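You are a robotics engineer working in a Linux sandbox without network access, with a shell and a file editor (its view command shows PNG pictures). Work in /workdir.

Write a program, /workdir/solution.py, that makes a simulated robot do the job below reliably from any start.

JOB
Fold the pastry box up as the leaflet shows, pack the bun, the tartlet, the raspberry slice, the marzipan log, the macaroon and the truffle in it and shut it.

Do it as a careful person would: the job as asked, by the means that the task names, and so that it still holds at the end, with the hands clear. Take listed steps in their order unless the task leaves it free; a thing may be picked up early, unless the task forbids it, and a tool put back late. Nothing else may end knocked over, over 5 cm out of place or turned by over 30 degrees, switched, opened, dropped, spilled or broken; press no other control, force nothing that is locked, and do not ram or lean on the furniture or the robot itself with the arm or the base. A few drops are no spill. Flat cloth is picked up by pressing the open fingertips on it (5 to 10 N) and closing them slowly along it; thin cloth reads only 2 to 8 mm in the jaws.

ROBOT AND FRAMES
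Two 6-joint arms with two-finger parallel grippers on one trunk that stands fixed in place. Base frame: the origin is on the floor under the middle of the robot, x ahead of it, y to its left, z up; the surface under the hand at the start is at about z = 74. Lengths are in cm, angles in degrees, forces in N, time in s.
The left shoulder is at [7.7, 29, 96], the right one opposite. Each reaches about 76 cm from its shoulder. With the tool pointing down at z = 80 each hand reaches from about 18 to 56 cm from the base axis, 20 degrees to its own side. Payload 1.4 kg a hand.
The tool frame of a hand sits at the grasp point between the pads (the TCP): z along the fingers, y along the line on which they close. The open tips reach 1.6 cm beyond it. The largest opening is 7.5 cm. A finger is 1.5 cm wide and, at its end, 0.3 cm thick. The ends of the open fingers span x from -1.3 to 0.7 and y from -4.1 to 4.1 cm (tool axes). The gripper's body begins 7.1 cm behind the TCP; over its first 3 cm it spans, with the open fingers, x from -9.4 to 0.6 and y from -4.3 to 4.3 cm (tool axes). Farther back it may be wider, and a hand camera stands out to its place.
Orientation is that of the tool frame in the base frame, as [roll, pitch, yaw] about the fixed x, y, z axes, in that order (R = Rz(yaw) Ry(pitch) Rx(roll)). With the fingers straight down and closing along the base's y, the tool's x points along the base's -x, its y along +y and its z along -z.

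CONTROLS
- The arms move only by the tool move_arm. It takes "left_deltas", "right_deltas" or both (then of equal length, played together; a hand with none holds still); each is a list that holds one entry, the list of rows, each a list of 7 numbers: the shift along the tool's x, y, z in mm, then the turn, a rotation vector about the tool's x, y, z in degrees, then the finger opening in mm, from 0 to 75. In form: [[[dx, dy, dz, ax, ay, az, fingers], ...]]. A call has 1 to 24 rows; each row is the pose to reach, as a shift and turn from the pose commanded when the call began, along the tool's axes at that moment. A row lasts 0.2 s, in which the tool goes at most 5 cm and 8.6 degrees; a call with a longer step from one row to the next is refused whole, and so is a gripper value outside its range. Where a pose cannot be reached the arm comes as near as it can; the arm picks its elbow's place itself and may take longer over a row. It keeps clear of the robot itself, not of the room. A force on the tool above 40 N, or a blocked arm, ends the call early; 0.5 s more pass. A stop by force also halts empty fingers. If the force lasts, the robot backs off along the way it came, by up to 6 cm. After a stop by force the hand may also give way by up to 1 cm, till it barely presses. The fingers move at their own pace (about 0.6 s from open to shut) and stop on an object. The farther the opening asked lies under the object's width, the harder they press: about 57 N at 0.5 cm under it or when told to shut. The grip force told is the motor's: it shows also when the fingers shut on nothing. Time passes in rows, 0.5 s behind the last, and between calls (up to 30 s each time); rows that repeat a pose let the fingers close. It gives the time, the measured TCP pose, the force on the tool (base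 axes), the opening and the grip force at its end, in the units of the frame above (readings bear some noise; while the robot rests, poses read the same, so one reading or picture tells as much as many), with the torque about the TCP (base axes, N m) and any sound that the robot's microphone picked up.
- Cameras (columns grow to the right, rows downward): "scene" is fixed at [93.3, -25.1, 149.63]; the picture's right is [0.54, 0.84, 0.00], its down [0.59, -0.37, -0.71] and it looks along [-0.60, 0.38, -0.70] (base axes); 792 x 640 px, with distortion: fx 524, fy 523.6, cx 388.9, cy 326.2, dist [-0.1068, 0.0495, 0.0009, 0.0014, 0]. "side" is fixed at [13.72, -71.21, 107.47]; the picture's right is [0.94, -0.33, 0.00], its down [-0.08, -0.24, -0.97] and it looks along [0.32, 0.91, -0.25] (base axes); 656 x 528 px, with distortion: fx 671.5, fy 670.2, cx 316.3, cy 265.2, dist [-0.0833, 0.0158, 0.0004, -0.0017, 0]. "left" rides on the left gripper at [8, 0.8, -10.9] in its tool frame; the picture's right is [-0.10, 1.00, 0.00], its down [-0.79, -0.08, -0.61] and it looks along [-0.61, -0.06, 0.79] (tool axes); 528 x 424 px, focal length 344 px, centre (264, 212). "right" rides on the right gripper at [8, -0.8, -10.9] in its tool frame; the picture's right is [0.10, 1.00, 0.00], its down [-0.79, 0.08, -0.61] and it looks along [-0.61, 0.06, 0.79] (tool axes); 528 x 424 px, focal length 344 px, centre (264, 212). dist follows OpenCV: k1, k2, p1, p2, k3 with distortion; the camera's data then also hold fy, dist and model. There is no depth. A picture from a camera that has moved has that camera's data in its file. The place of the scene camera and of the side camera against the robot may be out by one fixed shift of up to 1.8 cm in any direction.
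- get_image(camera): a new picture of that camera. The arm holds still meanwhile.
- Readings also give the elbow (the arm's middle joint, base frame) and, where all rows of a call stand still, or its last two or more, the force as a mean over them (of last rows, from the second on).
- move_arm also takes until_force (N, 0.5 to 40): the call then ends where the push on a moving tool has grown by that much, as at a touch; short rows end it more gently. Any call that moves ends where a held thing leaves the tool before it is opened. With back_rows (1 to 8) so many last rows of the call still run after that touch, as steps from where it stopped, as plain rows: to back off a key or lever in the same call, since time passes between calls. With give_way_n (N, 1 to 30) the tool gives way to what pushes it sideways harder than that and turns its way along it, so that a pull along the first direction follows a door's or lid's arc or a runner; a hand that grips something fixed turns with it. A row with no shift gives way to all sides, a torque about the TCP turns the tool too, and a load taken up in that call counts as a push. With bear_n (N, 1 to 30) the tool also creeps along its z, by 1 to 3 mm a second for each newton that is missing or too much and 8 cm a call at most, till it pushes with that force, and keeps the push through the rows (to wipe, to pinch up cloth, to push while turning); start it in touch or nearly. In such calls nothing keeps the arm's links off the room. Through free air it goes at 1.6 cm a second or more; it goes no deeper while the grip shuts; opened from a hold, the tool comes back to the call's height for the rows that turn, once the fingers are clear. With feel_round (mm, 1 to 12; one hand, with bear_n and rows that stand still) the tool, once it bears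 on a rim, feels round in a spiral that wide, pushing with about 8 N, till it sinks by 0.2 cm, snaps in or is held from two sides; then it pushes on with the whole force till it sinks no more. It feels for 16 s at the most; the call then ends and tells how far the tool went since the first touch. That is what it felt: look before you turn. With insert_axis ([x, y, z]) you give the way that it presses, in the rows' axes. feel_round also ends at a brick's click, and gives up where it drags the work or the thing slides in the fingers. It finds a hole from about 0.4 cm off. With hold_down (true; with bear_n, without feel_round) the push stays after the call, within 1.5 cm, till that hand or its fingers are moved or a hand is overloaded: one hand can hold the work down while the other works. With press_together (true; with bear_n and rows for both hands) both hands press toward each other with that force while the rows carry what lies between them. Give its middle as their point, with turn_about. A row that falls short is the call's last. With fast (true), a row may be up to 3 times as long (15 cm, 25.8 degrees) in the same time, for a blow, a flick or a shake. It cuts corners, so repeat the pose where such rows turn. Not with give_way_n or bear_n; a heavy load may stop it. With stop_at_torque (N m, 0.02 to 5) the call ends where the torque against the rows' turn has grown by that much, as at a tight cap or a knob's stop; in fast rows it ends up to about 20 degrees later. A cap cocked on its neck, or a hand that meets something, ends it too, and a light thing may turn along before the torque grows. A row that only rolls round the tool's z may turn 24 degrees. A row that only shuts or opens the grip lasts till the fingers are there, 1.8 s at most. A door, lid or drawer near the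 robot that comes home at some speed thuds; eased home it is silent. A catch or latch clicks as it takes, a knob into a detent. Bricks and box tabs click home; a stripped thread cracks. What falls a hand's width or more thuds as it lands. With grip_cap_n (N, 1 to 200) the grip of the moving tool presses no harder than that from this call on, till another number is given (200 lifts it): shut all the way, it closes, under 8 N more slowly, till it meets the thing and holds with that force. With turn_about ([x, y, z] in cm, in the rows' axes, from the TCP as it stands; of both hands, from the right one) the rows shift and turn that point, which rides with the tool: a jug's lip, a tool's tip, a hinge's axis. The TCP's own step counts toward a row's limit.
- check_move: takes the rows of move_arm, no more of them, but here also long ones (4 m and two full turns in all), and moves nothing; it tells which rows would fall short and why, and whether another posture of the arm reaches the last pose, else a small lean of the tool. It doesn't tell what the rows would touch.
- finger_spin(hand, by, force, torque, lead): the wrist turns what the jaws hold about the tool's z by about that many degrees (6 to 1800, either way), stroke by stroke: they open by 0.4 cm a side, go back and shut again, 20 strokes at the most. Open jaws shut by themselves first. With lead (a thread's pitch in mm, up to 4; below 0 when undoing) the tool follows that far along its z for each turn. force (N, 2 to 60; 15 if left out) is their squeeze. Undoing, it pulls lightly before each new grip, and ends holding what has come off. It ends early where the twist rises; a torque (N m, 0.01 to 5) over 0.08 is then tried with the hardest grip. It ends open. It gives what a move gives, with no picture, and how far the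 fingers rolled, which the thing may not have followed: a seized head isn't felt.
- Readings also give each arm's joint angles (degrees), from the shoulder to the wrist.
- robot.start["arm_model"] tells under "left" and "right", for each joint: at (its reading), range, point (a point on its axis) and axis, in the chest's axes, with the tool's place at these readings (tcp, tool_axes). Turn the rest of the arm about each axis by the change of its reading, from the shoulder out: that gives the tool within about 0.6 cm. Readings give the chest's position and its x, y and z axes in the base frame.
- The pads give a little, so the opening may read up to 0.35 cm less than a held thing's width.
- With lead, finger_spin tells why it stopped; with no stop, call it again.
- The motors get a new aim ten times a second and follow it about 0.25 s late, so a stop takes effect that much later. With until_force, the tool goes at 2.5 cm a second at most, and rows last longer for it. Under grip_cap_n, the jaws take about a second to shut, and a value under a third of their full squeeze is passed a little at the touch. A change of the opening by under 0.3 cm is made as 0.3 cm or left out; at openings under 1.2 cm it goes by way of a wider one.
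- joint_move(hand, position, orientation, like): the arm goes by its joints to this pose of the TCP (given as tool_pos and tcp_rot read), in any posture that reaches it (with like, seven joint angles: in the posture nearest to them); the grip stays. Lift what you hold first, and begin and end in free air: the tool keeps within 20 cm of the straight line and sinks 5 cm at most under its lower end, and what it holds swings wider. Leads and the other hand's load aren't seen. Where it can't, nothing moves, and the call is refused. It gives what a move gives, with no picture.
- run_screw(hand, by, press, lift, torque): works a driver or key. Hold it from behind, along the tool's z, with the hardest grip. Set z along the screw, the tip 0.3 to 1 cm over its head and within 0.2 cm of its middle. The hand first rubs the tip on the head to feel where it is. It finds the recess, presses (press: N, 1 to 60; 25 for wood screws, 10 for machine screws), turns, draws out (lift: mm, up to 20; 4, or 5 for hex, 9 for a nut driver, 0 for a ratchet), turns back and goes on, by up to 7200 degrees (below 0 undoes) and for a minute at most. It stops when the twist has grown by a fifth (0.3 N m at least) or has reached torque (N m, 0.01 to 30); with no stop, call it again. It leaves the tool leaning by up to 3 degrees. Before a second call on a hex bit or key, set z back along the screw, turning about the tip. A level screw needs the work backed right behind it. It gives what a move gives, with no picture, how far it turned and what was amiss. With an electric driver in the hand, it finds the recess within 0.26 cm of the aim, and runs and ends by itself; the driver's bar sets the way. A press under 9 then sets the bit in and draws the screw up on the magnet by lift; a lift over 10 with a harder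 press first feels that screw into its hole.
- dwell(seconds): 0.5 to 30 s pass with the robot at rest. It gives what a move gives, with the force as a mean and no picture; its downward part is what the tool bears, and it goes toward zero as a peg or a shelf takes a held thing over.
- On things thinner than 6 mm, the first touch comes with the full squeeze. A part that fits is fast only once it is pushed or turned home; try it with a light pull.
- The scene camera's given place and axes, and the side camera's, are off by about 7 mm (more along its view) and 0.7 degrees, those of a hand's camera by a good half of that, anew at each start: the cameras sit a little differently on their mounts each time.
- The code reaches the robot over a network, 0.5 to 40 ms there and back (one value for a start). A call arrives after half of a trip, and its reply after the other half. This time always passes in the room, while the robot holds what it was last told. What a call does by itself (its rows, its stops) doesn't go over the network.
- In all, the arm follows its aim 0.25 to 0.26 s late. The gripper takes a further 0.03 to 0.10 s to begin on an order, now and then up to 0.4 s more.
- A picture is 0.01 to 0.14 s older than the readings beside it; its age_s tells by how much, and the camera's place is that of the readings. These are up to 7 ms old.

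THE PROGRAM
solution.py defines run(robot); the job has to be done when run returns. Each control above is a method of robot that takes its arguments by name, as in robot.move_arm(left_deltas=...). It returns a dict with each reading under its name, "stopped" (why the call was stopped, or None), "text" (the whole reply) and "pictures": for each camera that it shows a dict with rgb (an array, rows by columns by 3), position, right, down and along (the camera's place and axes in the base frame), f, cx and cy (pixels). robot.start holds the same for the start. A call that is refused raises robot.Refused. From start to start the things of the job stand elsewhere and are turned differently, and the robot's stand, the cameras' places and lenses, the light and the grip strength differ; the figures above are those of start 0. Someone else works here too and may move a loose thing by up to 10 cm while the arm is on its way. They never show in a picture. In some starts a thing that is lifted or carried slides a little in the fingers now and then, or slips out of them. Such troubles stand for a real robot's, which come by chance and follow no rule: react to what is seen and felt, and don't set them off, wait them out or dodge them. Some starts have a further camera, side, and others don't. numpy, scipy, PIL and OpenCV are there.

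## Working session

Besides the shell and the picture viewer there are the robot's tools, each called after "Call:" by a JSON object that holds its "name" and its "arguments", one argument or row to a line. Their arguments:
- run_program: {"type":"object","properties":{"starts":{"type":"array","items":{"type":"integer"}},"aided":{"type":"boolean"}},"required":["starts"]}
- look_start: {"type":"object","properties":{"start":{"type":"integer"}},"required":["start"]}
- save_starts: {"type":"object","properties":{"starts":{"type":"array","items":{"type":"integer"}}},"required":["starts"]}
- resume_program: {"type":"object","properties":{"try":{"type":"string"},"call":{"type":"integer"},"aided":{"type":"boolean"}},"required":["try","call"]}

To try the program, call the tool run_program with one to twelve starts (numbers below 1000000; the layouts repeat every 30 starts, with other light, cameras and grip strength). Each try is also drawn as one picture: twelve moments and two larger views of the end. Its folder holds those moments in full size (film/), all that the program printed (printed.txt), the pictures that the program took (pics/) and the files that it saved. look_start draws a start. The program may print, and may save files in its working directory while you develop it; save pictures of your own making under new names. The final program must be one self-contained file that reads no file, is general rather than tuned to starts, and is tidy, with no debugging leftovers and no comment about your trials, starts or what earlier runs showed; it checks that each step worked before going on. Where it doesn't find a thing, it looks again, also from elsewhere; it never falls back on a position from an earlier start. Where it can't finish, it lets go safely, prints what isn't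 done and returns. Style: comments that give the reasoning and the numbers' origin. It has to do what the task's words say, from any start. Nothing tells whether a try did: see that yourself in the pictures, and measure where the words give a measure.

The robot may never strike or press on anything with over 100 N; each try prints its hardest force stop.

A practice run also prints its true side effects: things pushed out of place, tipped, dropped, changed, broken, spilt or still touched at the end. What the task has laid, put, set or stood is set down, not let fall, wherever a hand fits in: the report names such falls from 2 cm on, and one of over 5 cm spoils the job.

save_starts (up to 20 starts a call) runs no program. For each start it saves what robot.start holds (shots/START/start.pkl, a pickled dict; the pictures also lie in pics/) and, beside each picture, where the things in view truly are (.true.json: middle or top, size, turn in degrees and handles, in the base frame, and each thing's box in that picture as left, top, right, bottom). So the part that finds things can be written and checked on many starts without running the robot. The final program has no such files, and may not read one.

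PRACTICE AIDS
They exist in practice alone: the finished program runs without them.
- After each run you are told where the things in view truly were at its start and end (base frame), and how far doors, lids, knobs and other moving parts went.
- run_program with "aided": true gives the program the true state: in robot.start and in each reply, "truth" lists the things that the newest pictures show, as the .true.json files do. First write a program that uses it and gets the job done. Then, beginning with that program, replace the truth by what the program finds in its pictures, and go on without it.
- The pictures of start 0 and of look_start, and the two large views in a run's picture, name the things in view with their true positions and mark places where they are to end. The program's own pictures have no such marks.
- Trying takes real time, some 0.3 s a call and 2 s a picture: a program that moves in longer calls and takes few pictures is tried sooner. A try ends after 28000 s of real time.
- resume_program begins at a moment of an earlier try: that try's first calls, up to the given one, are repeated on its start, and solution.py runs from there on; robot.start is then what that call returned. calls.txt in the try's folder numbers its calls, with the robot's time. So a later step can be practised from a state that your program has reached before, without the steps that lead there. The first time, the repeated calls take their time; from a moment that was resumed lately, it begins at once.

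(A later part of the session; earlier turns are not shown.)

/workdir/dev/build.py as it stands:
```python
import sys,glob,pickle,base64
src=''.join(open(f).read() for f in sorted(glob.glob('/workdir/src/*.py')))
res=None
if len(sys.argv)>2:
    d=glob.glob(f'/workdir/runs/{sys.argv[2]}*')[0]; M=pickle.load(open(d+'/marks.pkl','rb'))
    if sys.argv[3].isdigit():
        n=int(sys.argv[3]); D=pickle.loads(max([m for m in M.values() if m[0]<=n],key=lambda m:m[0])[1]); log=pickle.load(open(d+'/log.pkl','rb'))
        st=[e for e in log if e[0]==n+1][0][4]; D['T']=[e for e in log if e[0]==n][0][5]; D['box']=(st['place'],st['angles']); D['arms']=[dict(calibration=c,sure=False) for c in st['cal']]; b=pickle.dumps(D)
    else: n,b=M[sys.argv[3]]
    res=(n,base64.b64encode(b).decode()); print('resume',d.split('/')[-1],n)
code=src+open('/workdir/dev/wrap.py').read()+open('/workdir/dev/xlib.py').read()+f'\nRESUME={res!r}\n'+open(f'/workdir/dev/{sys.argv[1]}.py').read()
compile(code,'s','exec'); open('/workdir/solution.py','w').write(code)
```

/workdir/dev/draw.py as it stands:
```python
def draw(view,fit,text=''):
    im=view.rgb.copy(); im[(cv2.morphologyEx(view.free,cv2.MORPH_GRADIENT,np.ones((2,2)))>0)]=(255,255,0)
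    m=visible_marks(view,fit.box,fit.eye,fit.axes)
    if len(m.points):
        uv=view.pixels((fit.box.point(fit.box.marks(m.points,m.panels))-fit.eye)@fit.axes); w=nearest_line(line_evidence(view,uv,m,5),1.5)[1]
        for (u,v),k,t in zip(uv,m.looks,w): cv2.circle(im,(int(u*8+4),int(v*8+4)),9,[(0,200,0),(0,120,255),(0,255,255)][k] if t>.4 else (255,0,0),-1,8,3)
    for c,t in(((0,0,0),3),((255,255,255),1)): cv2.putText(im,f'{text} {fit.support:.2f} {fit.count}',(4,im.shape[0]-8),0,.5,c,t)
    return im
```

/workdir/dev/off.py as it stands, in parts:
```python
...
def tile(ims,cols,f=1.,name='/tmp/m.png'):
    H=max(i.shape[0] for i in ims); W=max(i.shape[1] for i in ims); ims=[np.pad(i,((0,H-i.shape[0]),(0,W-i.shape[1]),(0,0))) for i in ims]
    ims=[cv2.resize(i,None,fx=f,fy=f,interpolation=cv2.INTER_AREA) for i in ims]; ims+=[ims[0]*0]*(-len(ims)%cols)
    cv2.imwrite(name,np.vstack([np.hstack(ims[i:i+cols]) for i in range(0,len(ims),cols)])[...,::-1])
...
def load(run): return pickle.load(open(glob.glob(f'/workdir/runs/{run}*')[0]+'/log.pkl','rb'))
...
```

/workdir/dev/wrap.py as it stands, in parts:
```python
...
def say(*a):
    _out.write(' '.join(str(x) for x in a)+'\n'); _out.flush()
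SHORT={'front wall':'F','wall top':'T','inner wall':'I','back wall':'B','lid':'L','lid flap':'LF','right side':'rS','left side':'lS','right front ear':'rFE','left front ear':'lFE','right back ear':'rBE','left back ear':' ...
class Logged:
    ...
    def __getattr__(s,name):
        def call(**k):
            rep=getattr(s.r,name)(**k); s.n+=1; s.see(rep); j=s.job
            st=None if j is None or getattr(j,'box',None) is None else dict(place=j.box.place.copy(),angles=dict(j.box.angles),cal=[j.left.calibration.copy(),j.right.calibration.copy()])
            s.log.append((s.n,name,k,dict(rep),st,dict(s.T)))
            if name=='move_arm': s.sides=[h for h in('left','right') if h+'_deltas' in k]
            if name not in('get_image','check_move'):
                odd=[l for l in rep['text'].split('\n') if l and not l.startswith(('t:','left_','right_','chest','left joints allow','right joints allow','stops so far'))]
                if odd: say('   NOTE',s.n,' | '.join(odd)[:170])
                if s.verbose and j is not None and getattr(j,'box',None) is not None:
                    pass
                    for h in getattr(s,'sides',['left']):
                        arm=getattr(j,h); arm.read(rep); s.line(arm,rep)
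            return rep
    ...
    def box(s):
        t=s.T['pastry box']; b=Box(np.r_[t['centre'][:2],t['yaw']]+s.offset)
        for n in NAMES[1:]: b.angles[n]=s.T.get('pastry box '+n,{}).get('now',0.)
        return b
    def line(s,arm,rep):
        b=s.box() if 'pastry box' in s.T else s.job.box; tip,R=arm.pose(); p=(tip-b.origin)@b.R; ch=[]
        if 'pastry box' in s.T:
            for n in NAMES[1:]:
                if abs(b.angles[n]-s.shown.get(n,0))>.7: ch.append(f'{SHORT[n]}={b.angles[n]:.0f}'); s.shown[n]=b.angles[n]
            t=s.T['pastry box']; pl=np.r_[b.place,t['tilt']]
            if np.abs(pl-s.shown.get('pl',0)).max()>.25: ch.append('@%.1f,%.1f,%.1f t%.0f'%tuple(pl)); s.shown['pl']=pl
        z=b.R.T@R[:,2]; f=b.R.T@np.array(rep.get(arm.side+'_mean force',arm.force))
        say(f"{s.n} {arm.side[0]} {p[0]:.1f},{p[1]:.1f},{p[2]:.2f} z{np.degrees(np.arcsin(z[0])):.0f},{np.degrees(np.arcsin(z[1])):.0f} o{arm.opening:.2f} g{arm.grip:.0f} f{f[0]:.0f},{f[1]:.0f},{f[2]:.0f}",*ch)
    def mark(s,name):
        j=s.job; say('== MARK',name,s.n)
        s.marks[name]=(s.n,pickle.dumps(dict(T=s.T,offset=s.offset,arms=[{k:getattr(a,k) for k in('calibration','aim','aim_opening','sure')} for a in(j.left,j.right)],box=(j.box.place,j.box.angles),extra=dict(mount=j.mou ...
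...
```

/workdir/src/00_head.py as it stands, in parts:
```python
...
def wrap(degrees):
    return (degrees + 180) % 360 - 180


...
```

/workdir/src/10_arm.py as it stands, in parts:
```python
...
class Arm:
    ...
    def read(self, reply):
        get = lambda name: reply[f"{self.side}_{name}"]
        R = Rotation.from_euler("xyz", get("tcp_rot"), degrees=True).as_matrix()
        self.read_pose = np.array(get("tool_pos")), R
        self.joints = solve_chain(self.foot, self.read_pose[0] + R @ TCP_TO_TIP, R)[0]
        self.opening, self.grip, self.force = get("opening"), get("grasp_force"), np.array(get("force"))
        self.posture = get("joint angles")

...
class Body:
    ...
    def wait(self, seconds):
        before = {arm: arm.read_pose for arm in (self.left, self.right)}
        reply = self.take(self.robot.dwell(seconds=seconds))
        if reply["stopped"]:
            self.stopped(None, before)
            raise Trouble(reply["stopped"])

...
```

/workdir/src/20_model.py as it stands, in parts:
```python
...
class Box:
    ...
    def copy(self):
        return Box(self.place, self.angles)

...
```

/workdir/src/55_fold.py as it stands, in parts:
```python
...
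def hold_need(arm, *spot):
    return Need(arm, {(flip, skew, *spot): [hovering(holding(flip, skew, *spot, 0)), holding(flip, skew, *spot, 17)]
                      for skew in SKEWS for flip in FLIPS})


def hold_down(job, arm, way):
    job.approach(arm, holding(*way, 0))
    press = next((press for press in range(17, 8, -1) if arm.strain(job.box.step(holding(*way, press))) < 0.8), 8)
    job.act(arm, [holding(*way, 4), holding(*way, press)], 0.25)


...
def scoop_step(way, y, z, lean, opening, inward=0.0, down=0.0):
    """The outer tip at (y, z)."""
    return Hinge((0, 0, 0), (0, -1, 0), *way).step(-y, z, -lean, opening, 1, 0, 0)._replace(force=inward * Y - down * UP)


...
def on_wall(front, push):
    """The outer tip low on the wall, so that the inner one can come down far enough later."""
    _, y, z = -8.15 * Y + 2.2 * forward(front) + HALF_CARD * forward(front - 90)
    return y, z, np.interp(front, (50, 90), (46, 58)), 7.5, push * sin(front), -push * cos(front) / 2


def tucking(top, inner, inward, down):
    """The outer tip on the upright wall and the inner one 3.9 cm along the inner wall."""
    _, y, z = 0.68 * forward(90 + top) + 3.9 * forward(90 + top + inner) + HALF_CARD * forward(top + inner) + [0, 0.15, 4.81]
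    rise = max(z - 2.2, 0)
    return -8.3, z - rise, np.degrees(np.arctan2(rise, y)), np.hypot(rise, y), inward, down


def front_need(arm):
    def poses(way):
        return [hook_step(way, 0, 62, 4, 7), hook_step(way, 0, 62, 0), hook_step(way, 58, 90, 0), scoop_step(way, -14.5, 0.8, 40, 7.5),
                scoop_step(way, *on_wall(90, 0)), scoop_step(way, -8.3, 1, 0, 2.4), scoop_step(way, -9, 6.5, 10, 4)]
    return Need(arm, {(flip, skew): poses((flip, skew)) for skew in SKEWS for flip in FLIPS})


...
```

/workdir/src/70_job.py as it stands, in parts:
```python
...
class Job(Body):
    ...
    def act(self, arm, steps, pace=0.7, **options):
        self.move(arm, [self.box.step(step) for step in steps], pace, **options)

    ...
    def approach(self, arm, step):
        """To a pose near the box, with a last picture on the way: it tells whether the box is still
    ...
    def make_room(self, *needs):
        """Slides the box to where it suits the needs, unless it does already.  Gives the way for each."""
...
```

```bash
cd /workdir && grep -a -B1 -A1 'click' runs/066_start14/out.txt | cut -c1-120; grep -a '^>> 3[89]' runs/066_start13/out.txt | cut -c1-100; python - <<'E'
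def sub(p,a,b,n=1):
    s=open(p).read(); assert s.count(a)>=1,(p,a); open(p,'w').write(s.replace(a,b,n))
sub('dev/wrap.py',"cal=[j.left.calibration.copy(),j.right.calibration.copy()])","cal=[j.left.calibration.copy(),j.right.calibration.copy()],arms=[{k:getattr(a,k) for k in('calibration','aim','aim_opening','sure')} for a in(j.left,j.right)])")
sub('dev/build.py',"D['arms']=[dict","D['arms']=st.get('arms') or [dict")
sub('dev/wrap.py',"ch.append(f'{SHORT[n]}={b.angles[n]:.0f}')","ch.append(f'{SHORT[n]}={b.angles[n]:.{int(n in(\"wall top\",\"inner wall\") and b.angles[n]>65)}f}')")
E
cat > dev/x8.py <<'E'
def lock_front(job, way):
    arm, front, at = job.right, job.box.angles["front wall"], lambda *a: scoop_step(way, *a)
    y, z = on_wall(front, 0)[:2]
    job.approach(arm, at(y - 4, z + 3, 46, 7.5))
    job.act(arm, [at(y - 2, z, 46, 7.5)], 0.4)
    job.act(arm, [at(*on_wall(a, 8)) for a in np.linspace(front, 90, 3)], 0.2)
    path = [on_wall(90, 8)] + [tucking(*stage) for stage in (
        (50, 0, 8, 0), (90, 0, 8, 5), (90, 15, 8, 9), (75, 0, 8, 4), (90, 0, 8, 5), (90, 20, 8, 9), (90, 40, 6, 11), (90, 55, 4, 11), (90, 67, 3, 11))]
    for a, b in zip(path, path[1:]):
        job.act(arm, [at(*stage) for stage in np.linspace(a, b, 6)[1:]], 0.3)
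    job.robot.mark('down')
    sq=at(-8.3, 1, 0, 1, 0, 3)._replace(opening=0)
    for cap in (15,22,30,200,25,15,10,5):
        say('cap',cap); job.act(arm,[sq]*6,grip_cap_n=cap); job.wait(1)
    job.act(arm, [at(-9.6, 1.2, 0, 2.4,-4)] * 4,grip_cap_n=200); job.wait(2)
    job.act(arm, [at(-9, 1.9, 0, 2.4)] * 3); job.wait(2)
    job.act(arm, [at(-9.5, 1.9, 0, 6)] * 3 + [at(-9.5, 6.5, 10, 6)], 0.4)
def main(job):
    hold, way = job.make_room(hold_need(job.left, 2, 28), front_need(job.right))
    hold_down(job,job.left,hold); lock_front(job,way)
E
python dev/build.py x8 066_start13 390
```

```text
395 r -18.5,-69.7,21.53 z0,-0 o0.00 g42 f2,-1,2 T=80 I=99
   NOTE 396 heard: click, click
396 r -18.6,-69.6,21.47 z-0,-0 o0.00 g42 f3,-2,1
>> 390 look @38.0,24.2,-5 err 0.1,0.1,0.1 F=40/42 T=63/56 I=2/6 s0.85
>> 390 hold_down left (-1, 0, 2, 28)
>> 395 lock_front (-1, 30)
resume 066_start13 390
```

Call:
{"name": "resume_program", "arguments": {
  "try": "066_start13",
  "call": 390,
  "aided": true
}}

```text
start 13: the program ran to its end; ended at 1046 s after 47 calls; force stops 0; side effects: gift is still touched; picture: runs/067_start13/film.png
truly, at the start (base frame, cm): pastry box middle [45.7, 24.9, 74.1], turned -1.0 degrees; bun middle [53.2, -25.6, 75.8], turned 120.0 degrees; pastry box inside top [45.7, 25.0, 74.3], turned -1.0 degrees; tartlet middle [48.4, -17.3, 75.6], turned 120.0 degrees; raspberry slice middle [60.6, -21.3, 75.7], turned 120.0 degrees; marzipan log middle [55.7, -13.0, 75.9], turned 120.0 degrees; macaroon middle [67.9, -17.0, 75.9], turned 120.0 degrees; truffle middle [63.1, -8.7, 75.9], turned 120.0 degrees; pastry box left front ear middle [33.9, 14.4, 74.1], turned to -0.0 degrees (shut 90.0, open 0.0); pastry box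 inner wall middle [45.3, 8.9, 74.1], turned to -0.0 degrees (shut 90.0, open 0.0); pastry box wall top middle [45.3, 11.5, 74.1], turned to -0.0 degrees (shut 90.0, open 0.0); pastry box front wall middle [45.4, 14.3, 74.1], turned to -0.0 degrees (shut 90.0, open 0.0); pastry box left side middle [34.1, 25.2, 74.1], turned to 0.0 degrees (shut 90.0, open 0.0); pastry box right front ear middle [57.0, 13.8, 74.1], turned to -0.0 degrees (shut 90.0, open 0.0); pastry box left back ear middle [34.4, 35.7, 74.1], turned to 0.0 degrees (shut 90.0, open 0.0); pastry box right side middle [57.2, 24.6, 74.1], turned to 0.0 degrees (shut 90.0, open 0.0)
truly, at the end (base frame, cm): pastry box middle [38.7, 23.7, 74.1], turned -4.0 degrees; bun middle [53.2, -25.6, 75.8], turned 120.0 degrees; pastry box inside top [38.7, 23.9, 74.3], turned -4.0 degrees; tartlet middle [48.4, -17.3, 75.6], turned 120.0 degrees; raspberry slice middle [60.6, -21.3, 75.7], turned 120.0 degrees; marzipan log middle [55.7, -13.0, 75.9], turned 120.0 degrees; macaroon middle [67.9, -17.0, 75.9], turned 120.0 degrees; truffle middle [63.1, -8.7, 75.9], turned 120.0 degrees; pastry box wall top middle [38.2, 15.9, 79.1], turned to 69.7 degrees (shut 90.0, open 0.0); pastry box inner wall middle [38.2, 16.3, 76.8], turned to 108.4 degrees (shut 90.0, open 0.0); pastry box front wall middle [38.2, 15.5, 76.6], turned to 89.8 degrees (shut 90.0, open 0.0); pastry box left back ear middle [32.7, 31.9, 76.6], turned to 89.3 degrees (shut 90.0, open 0.0); pastry box left front ear middle [31.9, 16.3, 76.6], turned to 89.6 degrees (shut 90.0, open 0.0); pastry box left side middle [29.5, 24.3, 76.6], turned to 88.3 degrees (shut 90.0, open 0.0); pastry box back wall middle [39.3, 34.3, 74.1], turned to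 0.1 degrees (shut 90.0, open 0.0); pastry box right front ear middle [44.5, 15.5, 76.6], turned to 89.6 degrees (shut 90.0, open 0.0)
truly, parts that move: pastry box left front ear turns from 90 (shut) to 0 (open) degrees: -0 at the start, -2.9 to 128.4 on the way, 89.6 at the end; pastry box inner wall turns from 90 (shut) to 0 (open) degrees: -0 at the start, -0 to 108.6 on the way, 108.4 at the end; pastry box wall top turns from 90 (shut) to 0 (open) degrees: -0 at the start, -0.3 to 100.2 on the way, 69.7 at the end; pastry box front wall turns from 90 (shut) to 0 (open) degrees: -0 at the start, -1.4 to 94.3 on the way, 89.8 at the end; pastry box left side turns from 90 (shut) to 0 (open) degrees: 0 at the start, 0 to 136.6 on the way, 88.3 at the end; pastry box right front ear turns from 90 (shut) to 0 (open) degrees: -0 at the start, -5.5 to 129.3 on the way, 89.6 at the end; pastry box left back ear turns from 90 (shut) to 0 (open) degrees: 0 at the start, -3.1 to 151.7 on the way, 89.3 at the end; pastry box right side turns from 90 (shut) to 0 (open) degrees: 0 at the start, 0 to 137.2 on the way, 77.5 at the end
```

```bash
cd /workdir; tail -n +12 runs/067*/out.txt | cut -c1-120
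```

```text
403 r 0.1,-11.5,7.21 z30,39 o7.50 g0 f-2,-1,-0
404 r 0.3,-9.6,4.38 z29,39 o7.50 g0 f-1,-4,1
405 r 0.3,-6.1,6.71 z29,49 o7.50 g1 f-1,-8,5 F=94 T=48 rFE=110 lFE=109
406 r 0.2,-6.4,6.47 z29,49 o6.85 g1 f-1,-8,4
407 r 0.3,-5.7,4.98 z30,28 o5.49 g0 f-1,-12,6 T=60 I=14 rFE=116 lS=80 lFE=116
408 r 0.2,-5.7,5.01 z30,20 o5.02 g5 f-2,-16,12 F=94 I=19 rFE=117 lS=81 lFE=117 @38.0,24.4,-4.9 t0
409 r 0.3,-5.9,4.91 z30,35 o6.14 g2 f2,-0,4 F=92 T=62 I=8 rFE=108 lFE=108
410 r 0.2,-5.8,4.65 z30,28 o5.58 g0 f-1,-11,5 T=64 I=16 lS=83
411 r 0.1,-5.9,4.20 z29,17 o4.77 g3 f-2,-12,11 F=91 T=75.8 I=19 rFE=110 lS=88 lFE=110
412 r -0.2,-6.1,1.78 z29,5 o3.84 g4 f2,-4,8 F=90 T=98.2 I=39 rFE=90 lS=90 lFE=90
   NOTE 413 stopped in row 2 (right hand): the held thing left the tool; the commanded pose is now the measured one
413 r -0.2,-6.5,1.43 z30,2 o3.50 g2 f1,1,1 I=48 @38.1,24.3,-3.9 t0
   NOTE 414 stopped in row 4 (right hand): the held thing left the tool; the commanded pose is now the measured one
414 l -2.8,2.1,0.32 z-0,-28 o0.00 g44 f1,0,1 I=55
414 r -0.3,-6.7,0.72 z29,1 o3.07 g3 f0,1,1
415 l -2.5,2.6,-0.25 z1,-27 o0.00 g44 f-2,-0,24
415 r -0.5,-6.5,0.47 z29,1 o3.07 g3 f-2,-11,8
416 r -0.5,-6.8,0.46 z29,1 o2.60 g17 f-0,-7,9 F=90 T=96.6 I=61
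== MARK down 416
cap 15
417 r -0.2,-7.0,0.68 z30,1 o2.51 g11 f3,8,1 F=89 I=63
418 r -0.2,-7.1,0.68 z30,1 o2.51 g11 f3,7,1 T=95.6
cap 22
419 r -0.3,-7.1,0.72 z30,1 o2.36 g16 f-0,-2,1 T=91.2 I=70.1
420 r -0.3,-7.1,0.71 z30,1 o2.20 g17 f1,1,1 T=86.8 I=76.6
cap 30
421 r -0.3,-7.5,0.71 z29,1 o1.46 g22 f1,1,2 T=71.9 I=100.7 lS=88
422 r -0.3,-7.8,0.71 z29,0 o0.87 g27 f0,-1,2 F=90 I=108.4
cap 200
423 r -0.2,-7.8,0.69 z29,0 o0.84 g58 f-1,-4,2 @38.1,24.3,-4.9 t0
424 r -0.2,-7.8,0.69 z29,0 o0.84 g58 f-1,-4,1
cap 25
425 r -0.1,-7.8,0.71 z29,0 o0.87 g26 f2,4,2
426 r -0.2,-7.8,0.71 z29,0 o0.87 g25 f2,5,2
cap 15
427 r -0.2,-7.8,0.69 z29,1 o0.90 g19 f2,4,2
428 r -0.2,-7.8,0.69 z29,1 o0.90 g19 f2,3,2
cap 10
429 r -0.2,-7.8,0.69 z29,0 o0.90 g13 f-2,-6,2
430 r -0.2,-7.8,0.69 z29,0 o0.90 g12 f-1,-4,2
cap 5
431 r -0.2,-7.8,0.70 z29,0 o0.93 g6 f1,1,2 I=107.7
432 r -0.2,-7.8,0.70 z29,0 o0.93 g7 f1,2,2
433 r -0.0,-8.8,0.72 z30,-1 o2.45 g2 f4,11,-2 T=69.6 I=108.6
434 r -0.0,-8.8,0.74 z30,-1 o2.45 g2 f2,7,-1
435 r -0.2,-7.4,2.37 z30,1 o2.42 g0 f1,0,0
436 r -0.2,-7.4,2.37 z30,1 o2.42 g0 f0,-0,0
437 r -0.4,-6.5,6.83 z29,9 o6.01 g0 f4,13,-1
END 437 1045.6
```

```bash
cd /workdir && cat > dev/x8.py <<'E'
def main(job):
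    arm,way=job.right,(-1,30); at=lambda *a: scoop_step(way,*a)
    job.act(arm,[at(-9,8,0,0)]); job.robot.get_image(camera='left'); job.robot.get_image(camera='right')
    job.act(arm,[at(-7.6,7,45,0),at(-6.7,5.3,45,0)],.4)
    for d in (0,4,8,12,16,20):
        say('down',d); job.act(arm,[at(-6.7,4.6,45,0,0,d)],.15); job.wait(2)
    job.act(arm,[at(-7.6,7,45,0)],.3); job.wait(3)
E
python dev/build.py x8 067_start13 436
```

```text
resume 067_start13 436
```

Call:
{"name": "resume_program", "arguments": {
  "try": "067_start13",
  "call": 436,
  "aided": true
}}

```text
start 13: the program ran to its end; ended at 1074 s after 17 calls; force stops 0; side effects: gift is still touched; gift front is still touched; gift inner is still touched; gift right back ear is still touched; picture: runs/068_start13/film.png
truly, at the start (base frame, cm): pastry box middle [45.7, 24.9, 74.1], turned -1.0 degrees; bun middle [53.2, -25.6, 75.8], turned 120.0 degrees; pastry box inside top [45.7, 25.0, 74.3], turned -1.0 degrees; tartlet middle [48.4, -17.3, 75.6], turned 120.0 degrees; raspberry slice middle [60.6, -21.3, 75.7], turned 120.0 degrees; marzipan log middle [55.7, -13.0, 75.9], turned 120.0 degrees; macaroon middle [67.9, -17.0, 75.9], turned 120.0 degrees; truffle middle [63.1, -8.7, 75.9], turned 120.0 degrees; pastry box left front ear middle [33.9, 14.4, 74.1], turned to -0.0 degrees (shut 90.0, open 0.0); pastry box inner wall middle [45.3, 8.9, 74.1], turned to -0.0 degrees (shut 90.0, open 0.0); pastry box wall top middle [45.3, 11.5, 74.1], turned to -0.0 degrees (shut 90.0, open 0.0); pastry box front wall middle [45.4, 14.3, 74.1], turned to -0.0 degrees (shut 90.0, open 0.0); pastry box left side middle [34.1, 25.2, 74.1], turned to 0.0 degrees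 (shut 90.0, open 0.0); pastry box right front ear middle [57.0, 13.8, 74.1], turned to -0.0 degrees (shut 90.0, open 0.0); pastry box left back ear middle [34.4, 35.7, 74.1], turned to 0.0 degrees (shut 90.0, open 0.0); pastry box right side middle [57.2, 24.6, 74.1], turned to 0.0 degrees (shut 90.0, open 0.0)
truly, at the end (base frame, cm): pastry box middle [37.5, 20.9, 74.1], turned -5.0 degrees; bun middle [53.2, -25.6, 75.8], turned 120.0 degrees; pastry box inside top [37.5, 21.1, 74.3], turned -5.0 degrees; tartlet middle [48.4, -17.3, 75.6], turned 120.0 degrees; raspberry slice middle [60.6, -21.3, 75.7], turned 120.0 degrees; marzipan log middle [55.7, -13.0, 75.9], turned 120.0 degrees; macaroon middle [67.9, -17.0, 75.9], turned 120.0 degrees; truffle middle [63.1, -8.7, 75.9], turned 120.0 degrees; pastry box wall top middle [36.9, 12.8, 79.3], turned to 15.3 degrees (shut 90.0, open 0.0); pastry box front wall middle [36.8, 12.7, 76.6], turned to 89.1 degrees (shut 90.0, open 0.0); pastry box inner wall middle [37.0, 14.1, 77.6], turned to 132.6 degrees (shut 90.0, open 0.0); pastry box left front ear middle [30.6, 13.6, 76.6], turned to 89.5 degrees (shut 90.0, open 0.0); pastry box left back ear middle [31.7, 29.3, 76.6], turned to 89.3 degrees (shut 90.0, open 0.0); pastry box back wall middle [38.4, 31.4, 74.1], turned to 0.0 degrees (shut 90.0, open 0.0); pastry box right front ear middle [43.1, 12.6, 76.6], turned to 89.5 degrees (shut 90.0, open 0.0); pastry box left side middle [28.4, 21.7, 76.6], turned to 89.3 degrees (shut 90.0, open 0.0)
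truly, parts that move: pastry box left front ear turns from 90 (shut) to 0 (open) degrees: -0 at the start, -0 to 117 on the way, 89.5 at the end; pastry box inner wall turns from 90 (shut) to 0 (open) degrees: -0 at the start, -0 to 132.6 on the way, 132.6 at the end; pastry box wall top turns from 90 (shut) to 0 (open) degrees: -0 at the start, -0 to 98.2 on the way, 15.3 at the end; pastry box front wall turns from 90 (shut) to 0 (open) degrees: -0 at the start, -0 to 94.3 on the way, 89.1 at the end; pastry box left side turns from 90 (shut) to 0 (open) degrees: 0 at the start, 0 to 90 on the way, 89.3 at the end; pastry box right front ear turns from 90 (shut) to 0 (open) degrees: -0 at the start, -0 to 117 on the way, 89.5 at the end; pastry box left back ear turns from 90 (shut) to 0 (open) degrees: 0 at the start, 0 to 89.4 on the way, 89.3 at the end; pastry box right side turns from 90 (shut) to 0 (open) degrees: 0 at the start, 0 to 77.5 on the way, 77.5 at the end
```

```bash
cd /workdir; cat runs/068*/out.txt | cut -c1-120; python - <<'E'
exec(open('/workdir/dev/off.py').read())
ims=[e[3]['pictures'][e[2]['camera']]['rgb'] for e in load('068') if e[1]=='get_image']
l=load('066_start13'); ims+=[e[3]['pictures']['left']['rgb'] for e in l if e[1]=='get_image' and e[2]['camera']=='left' and 292<e[0]<300][:1]
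ims+=[e[3]['pictures']['right']['rgb'] for e in l if e[1]=='get_image' and e[2]['camera']=='right' and 319<e[0]<325][:1]
tile([i[:330] for i in ims],2)
E
```

```text
437 r -0.1,-8.0,3.33 z29,-1 o0.87 g58 f6,16,-14 F=90 T=70.6 I=109.5 B=2 rS=78 rFE=90 rBE=90 rW=1 lS=88 lFE=90 lBE=89 @37
440 r -0.1,-7.4,2.82 z28,30 o2.20 g58 f-7,-10,12 F=89 T=25 I=125.7 B=-1 @36.7,21.1,-5.9 t0
down 0
441 r -0.2,-7.4,2.79 z28,30 o2.20 g58 f-8,-12,16 T=23 I=127.0
442 r -0.1,-7.4,2.80 z28,30 o2.23 g58 f-7,-11,16 T=22 I=128.0
down 4
443 r -0.2,-7.5,2.61 z28,30 o2.23 g58 f-5,-9,21 @36.8,21.4,-5.9 t0
444 r -0.3,-7.5,2.62 z28,30 o2.23 g58 f-6,-10,19 T=21 I=128.9 lS=89
down 8
445 r -0.4,-7.6,2.48 z27,30 o2.23 g58 f-5,-8,21
446 r -0.4,-7.5,2.48 z27,30 o2.23 g58 f-5,-8,22
down 12
447 r -0.5,-7.6,2.31 z27,30 o2.23 g58 f-4,-6,26
448 r -0.5,-7.6,2.31 z27,30 o2.23 g58 f-4,-6,25
down 16
449 r -0.6,-7.8,1.99 z27,30 o2.23 g58 f-5,-6,29
450 r -0.6,-7.8,1.97 z27,30 o2.23 g58 f-5,-7,28
down 20
451 r -0.9,-8.1,1.29 z26,29 o2.23 g58 f-5,-5,29
452 r -0.9,-8.1,1.30 z26,29 o2.23 g58 f-4,-5,30
   NOTE 453 right hand out of reach, approached as far as the arm can: row 4 (row 4: the arm would meet the robot's body
453 r -0.7,-7.9,2.14 z27,31 o2.26 g58 f2,5,17 T=15 I=132.6
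!!Traceback (most recent call last):
  File "solution.py", line 1775, in run
    try: main(job)
         ~~~~^^^^^
  File "solution.py", line 1828, in main
    job.act(arm,[at(-7.6,7,45,0)],.3); job.wait(3)
    ~~~~~~~^^^^^^^^^^^^^^^^^^^^^^^^^^
  File "solution.py", line 1429, in act
    self.move(arm, [self.box.step(step) for step in steps], pace, **options)
    ~~~~~~~~~^^^^^^^^^^^^^^^^^^^^^^^^^^^^^^^^^^^^^^^^^^^^^^^^^^^^^^^^^^^^^^^
  File "solution.py", line 285, in move
    raise Trouble(f"the {arm.side} hand fell short of a pose")
<run_path>.Trouble: the right hand fell short of a pose

END 453 1074.5
```

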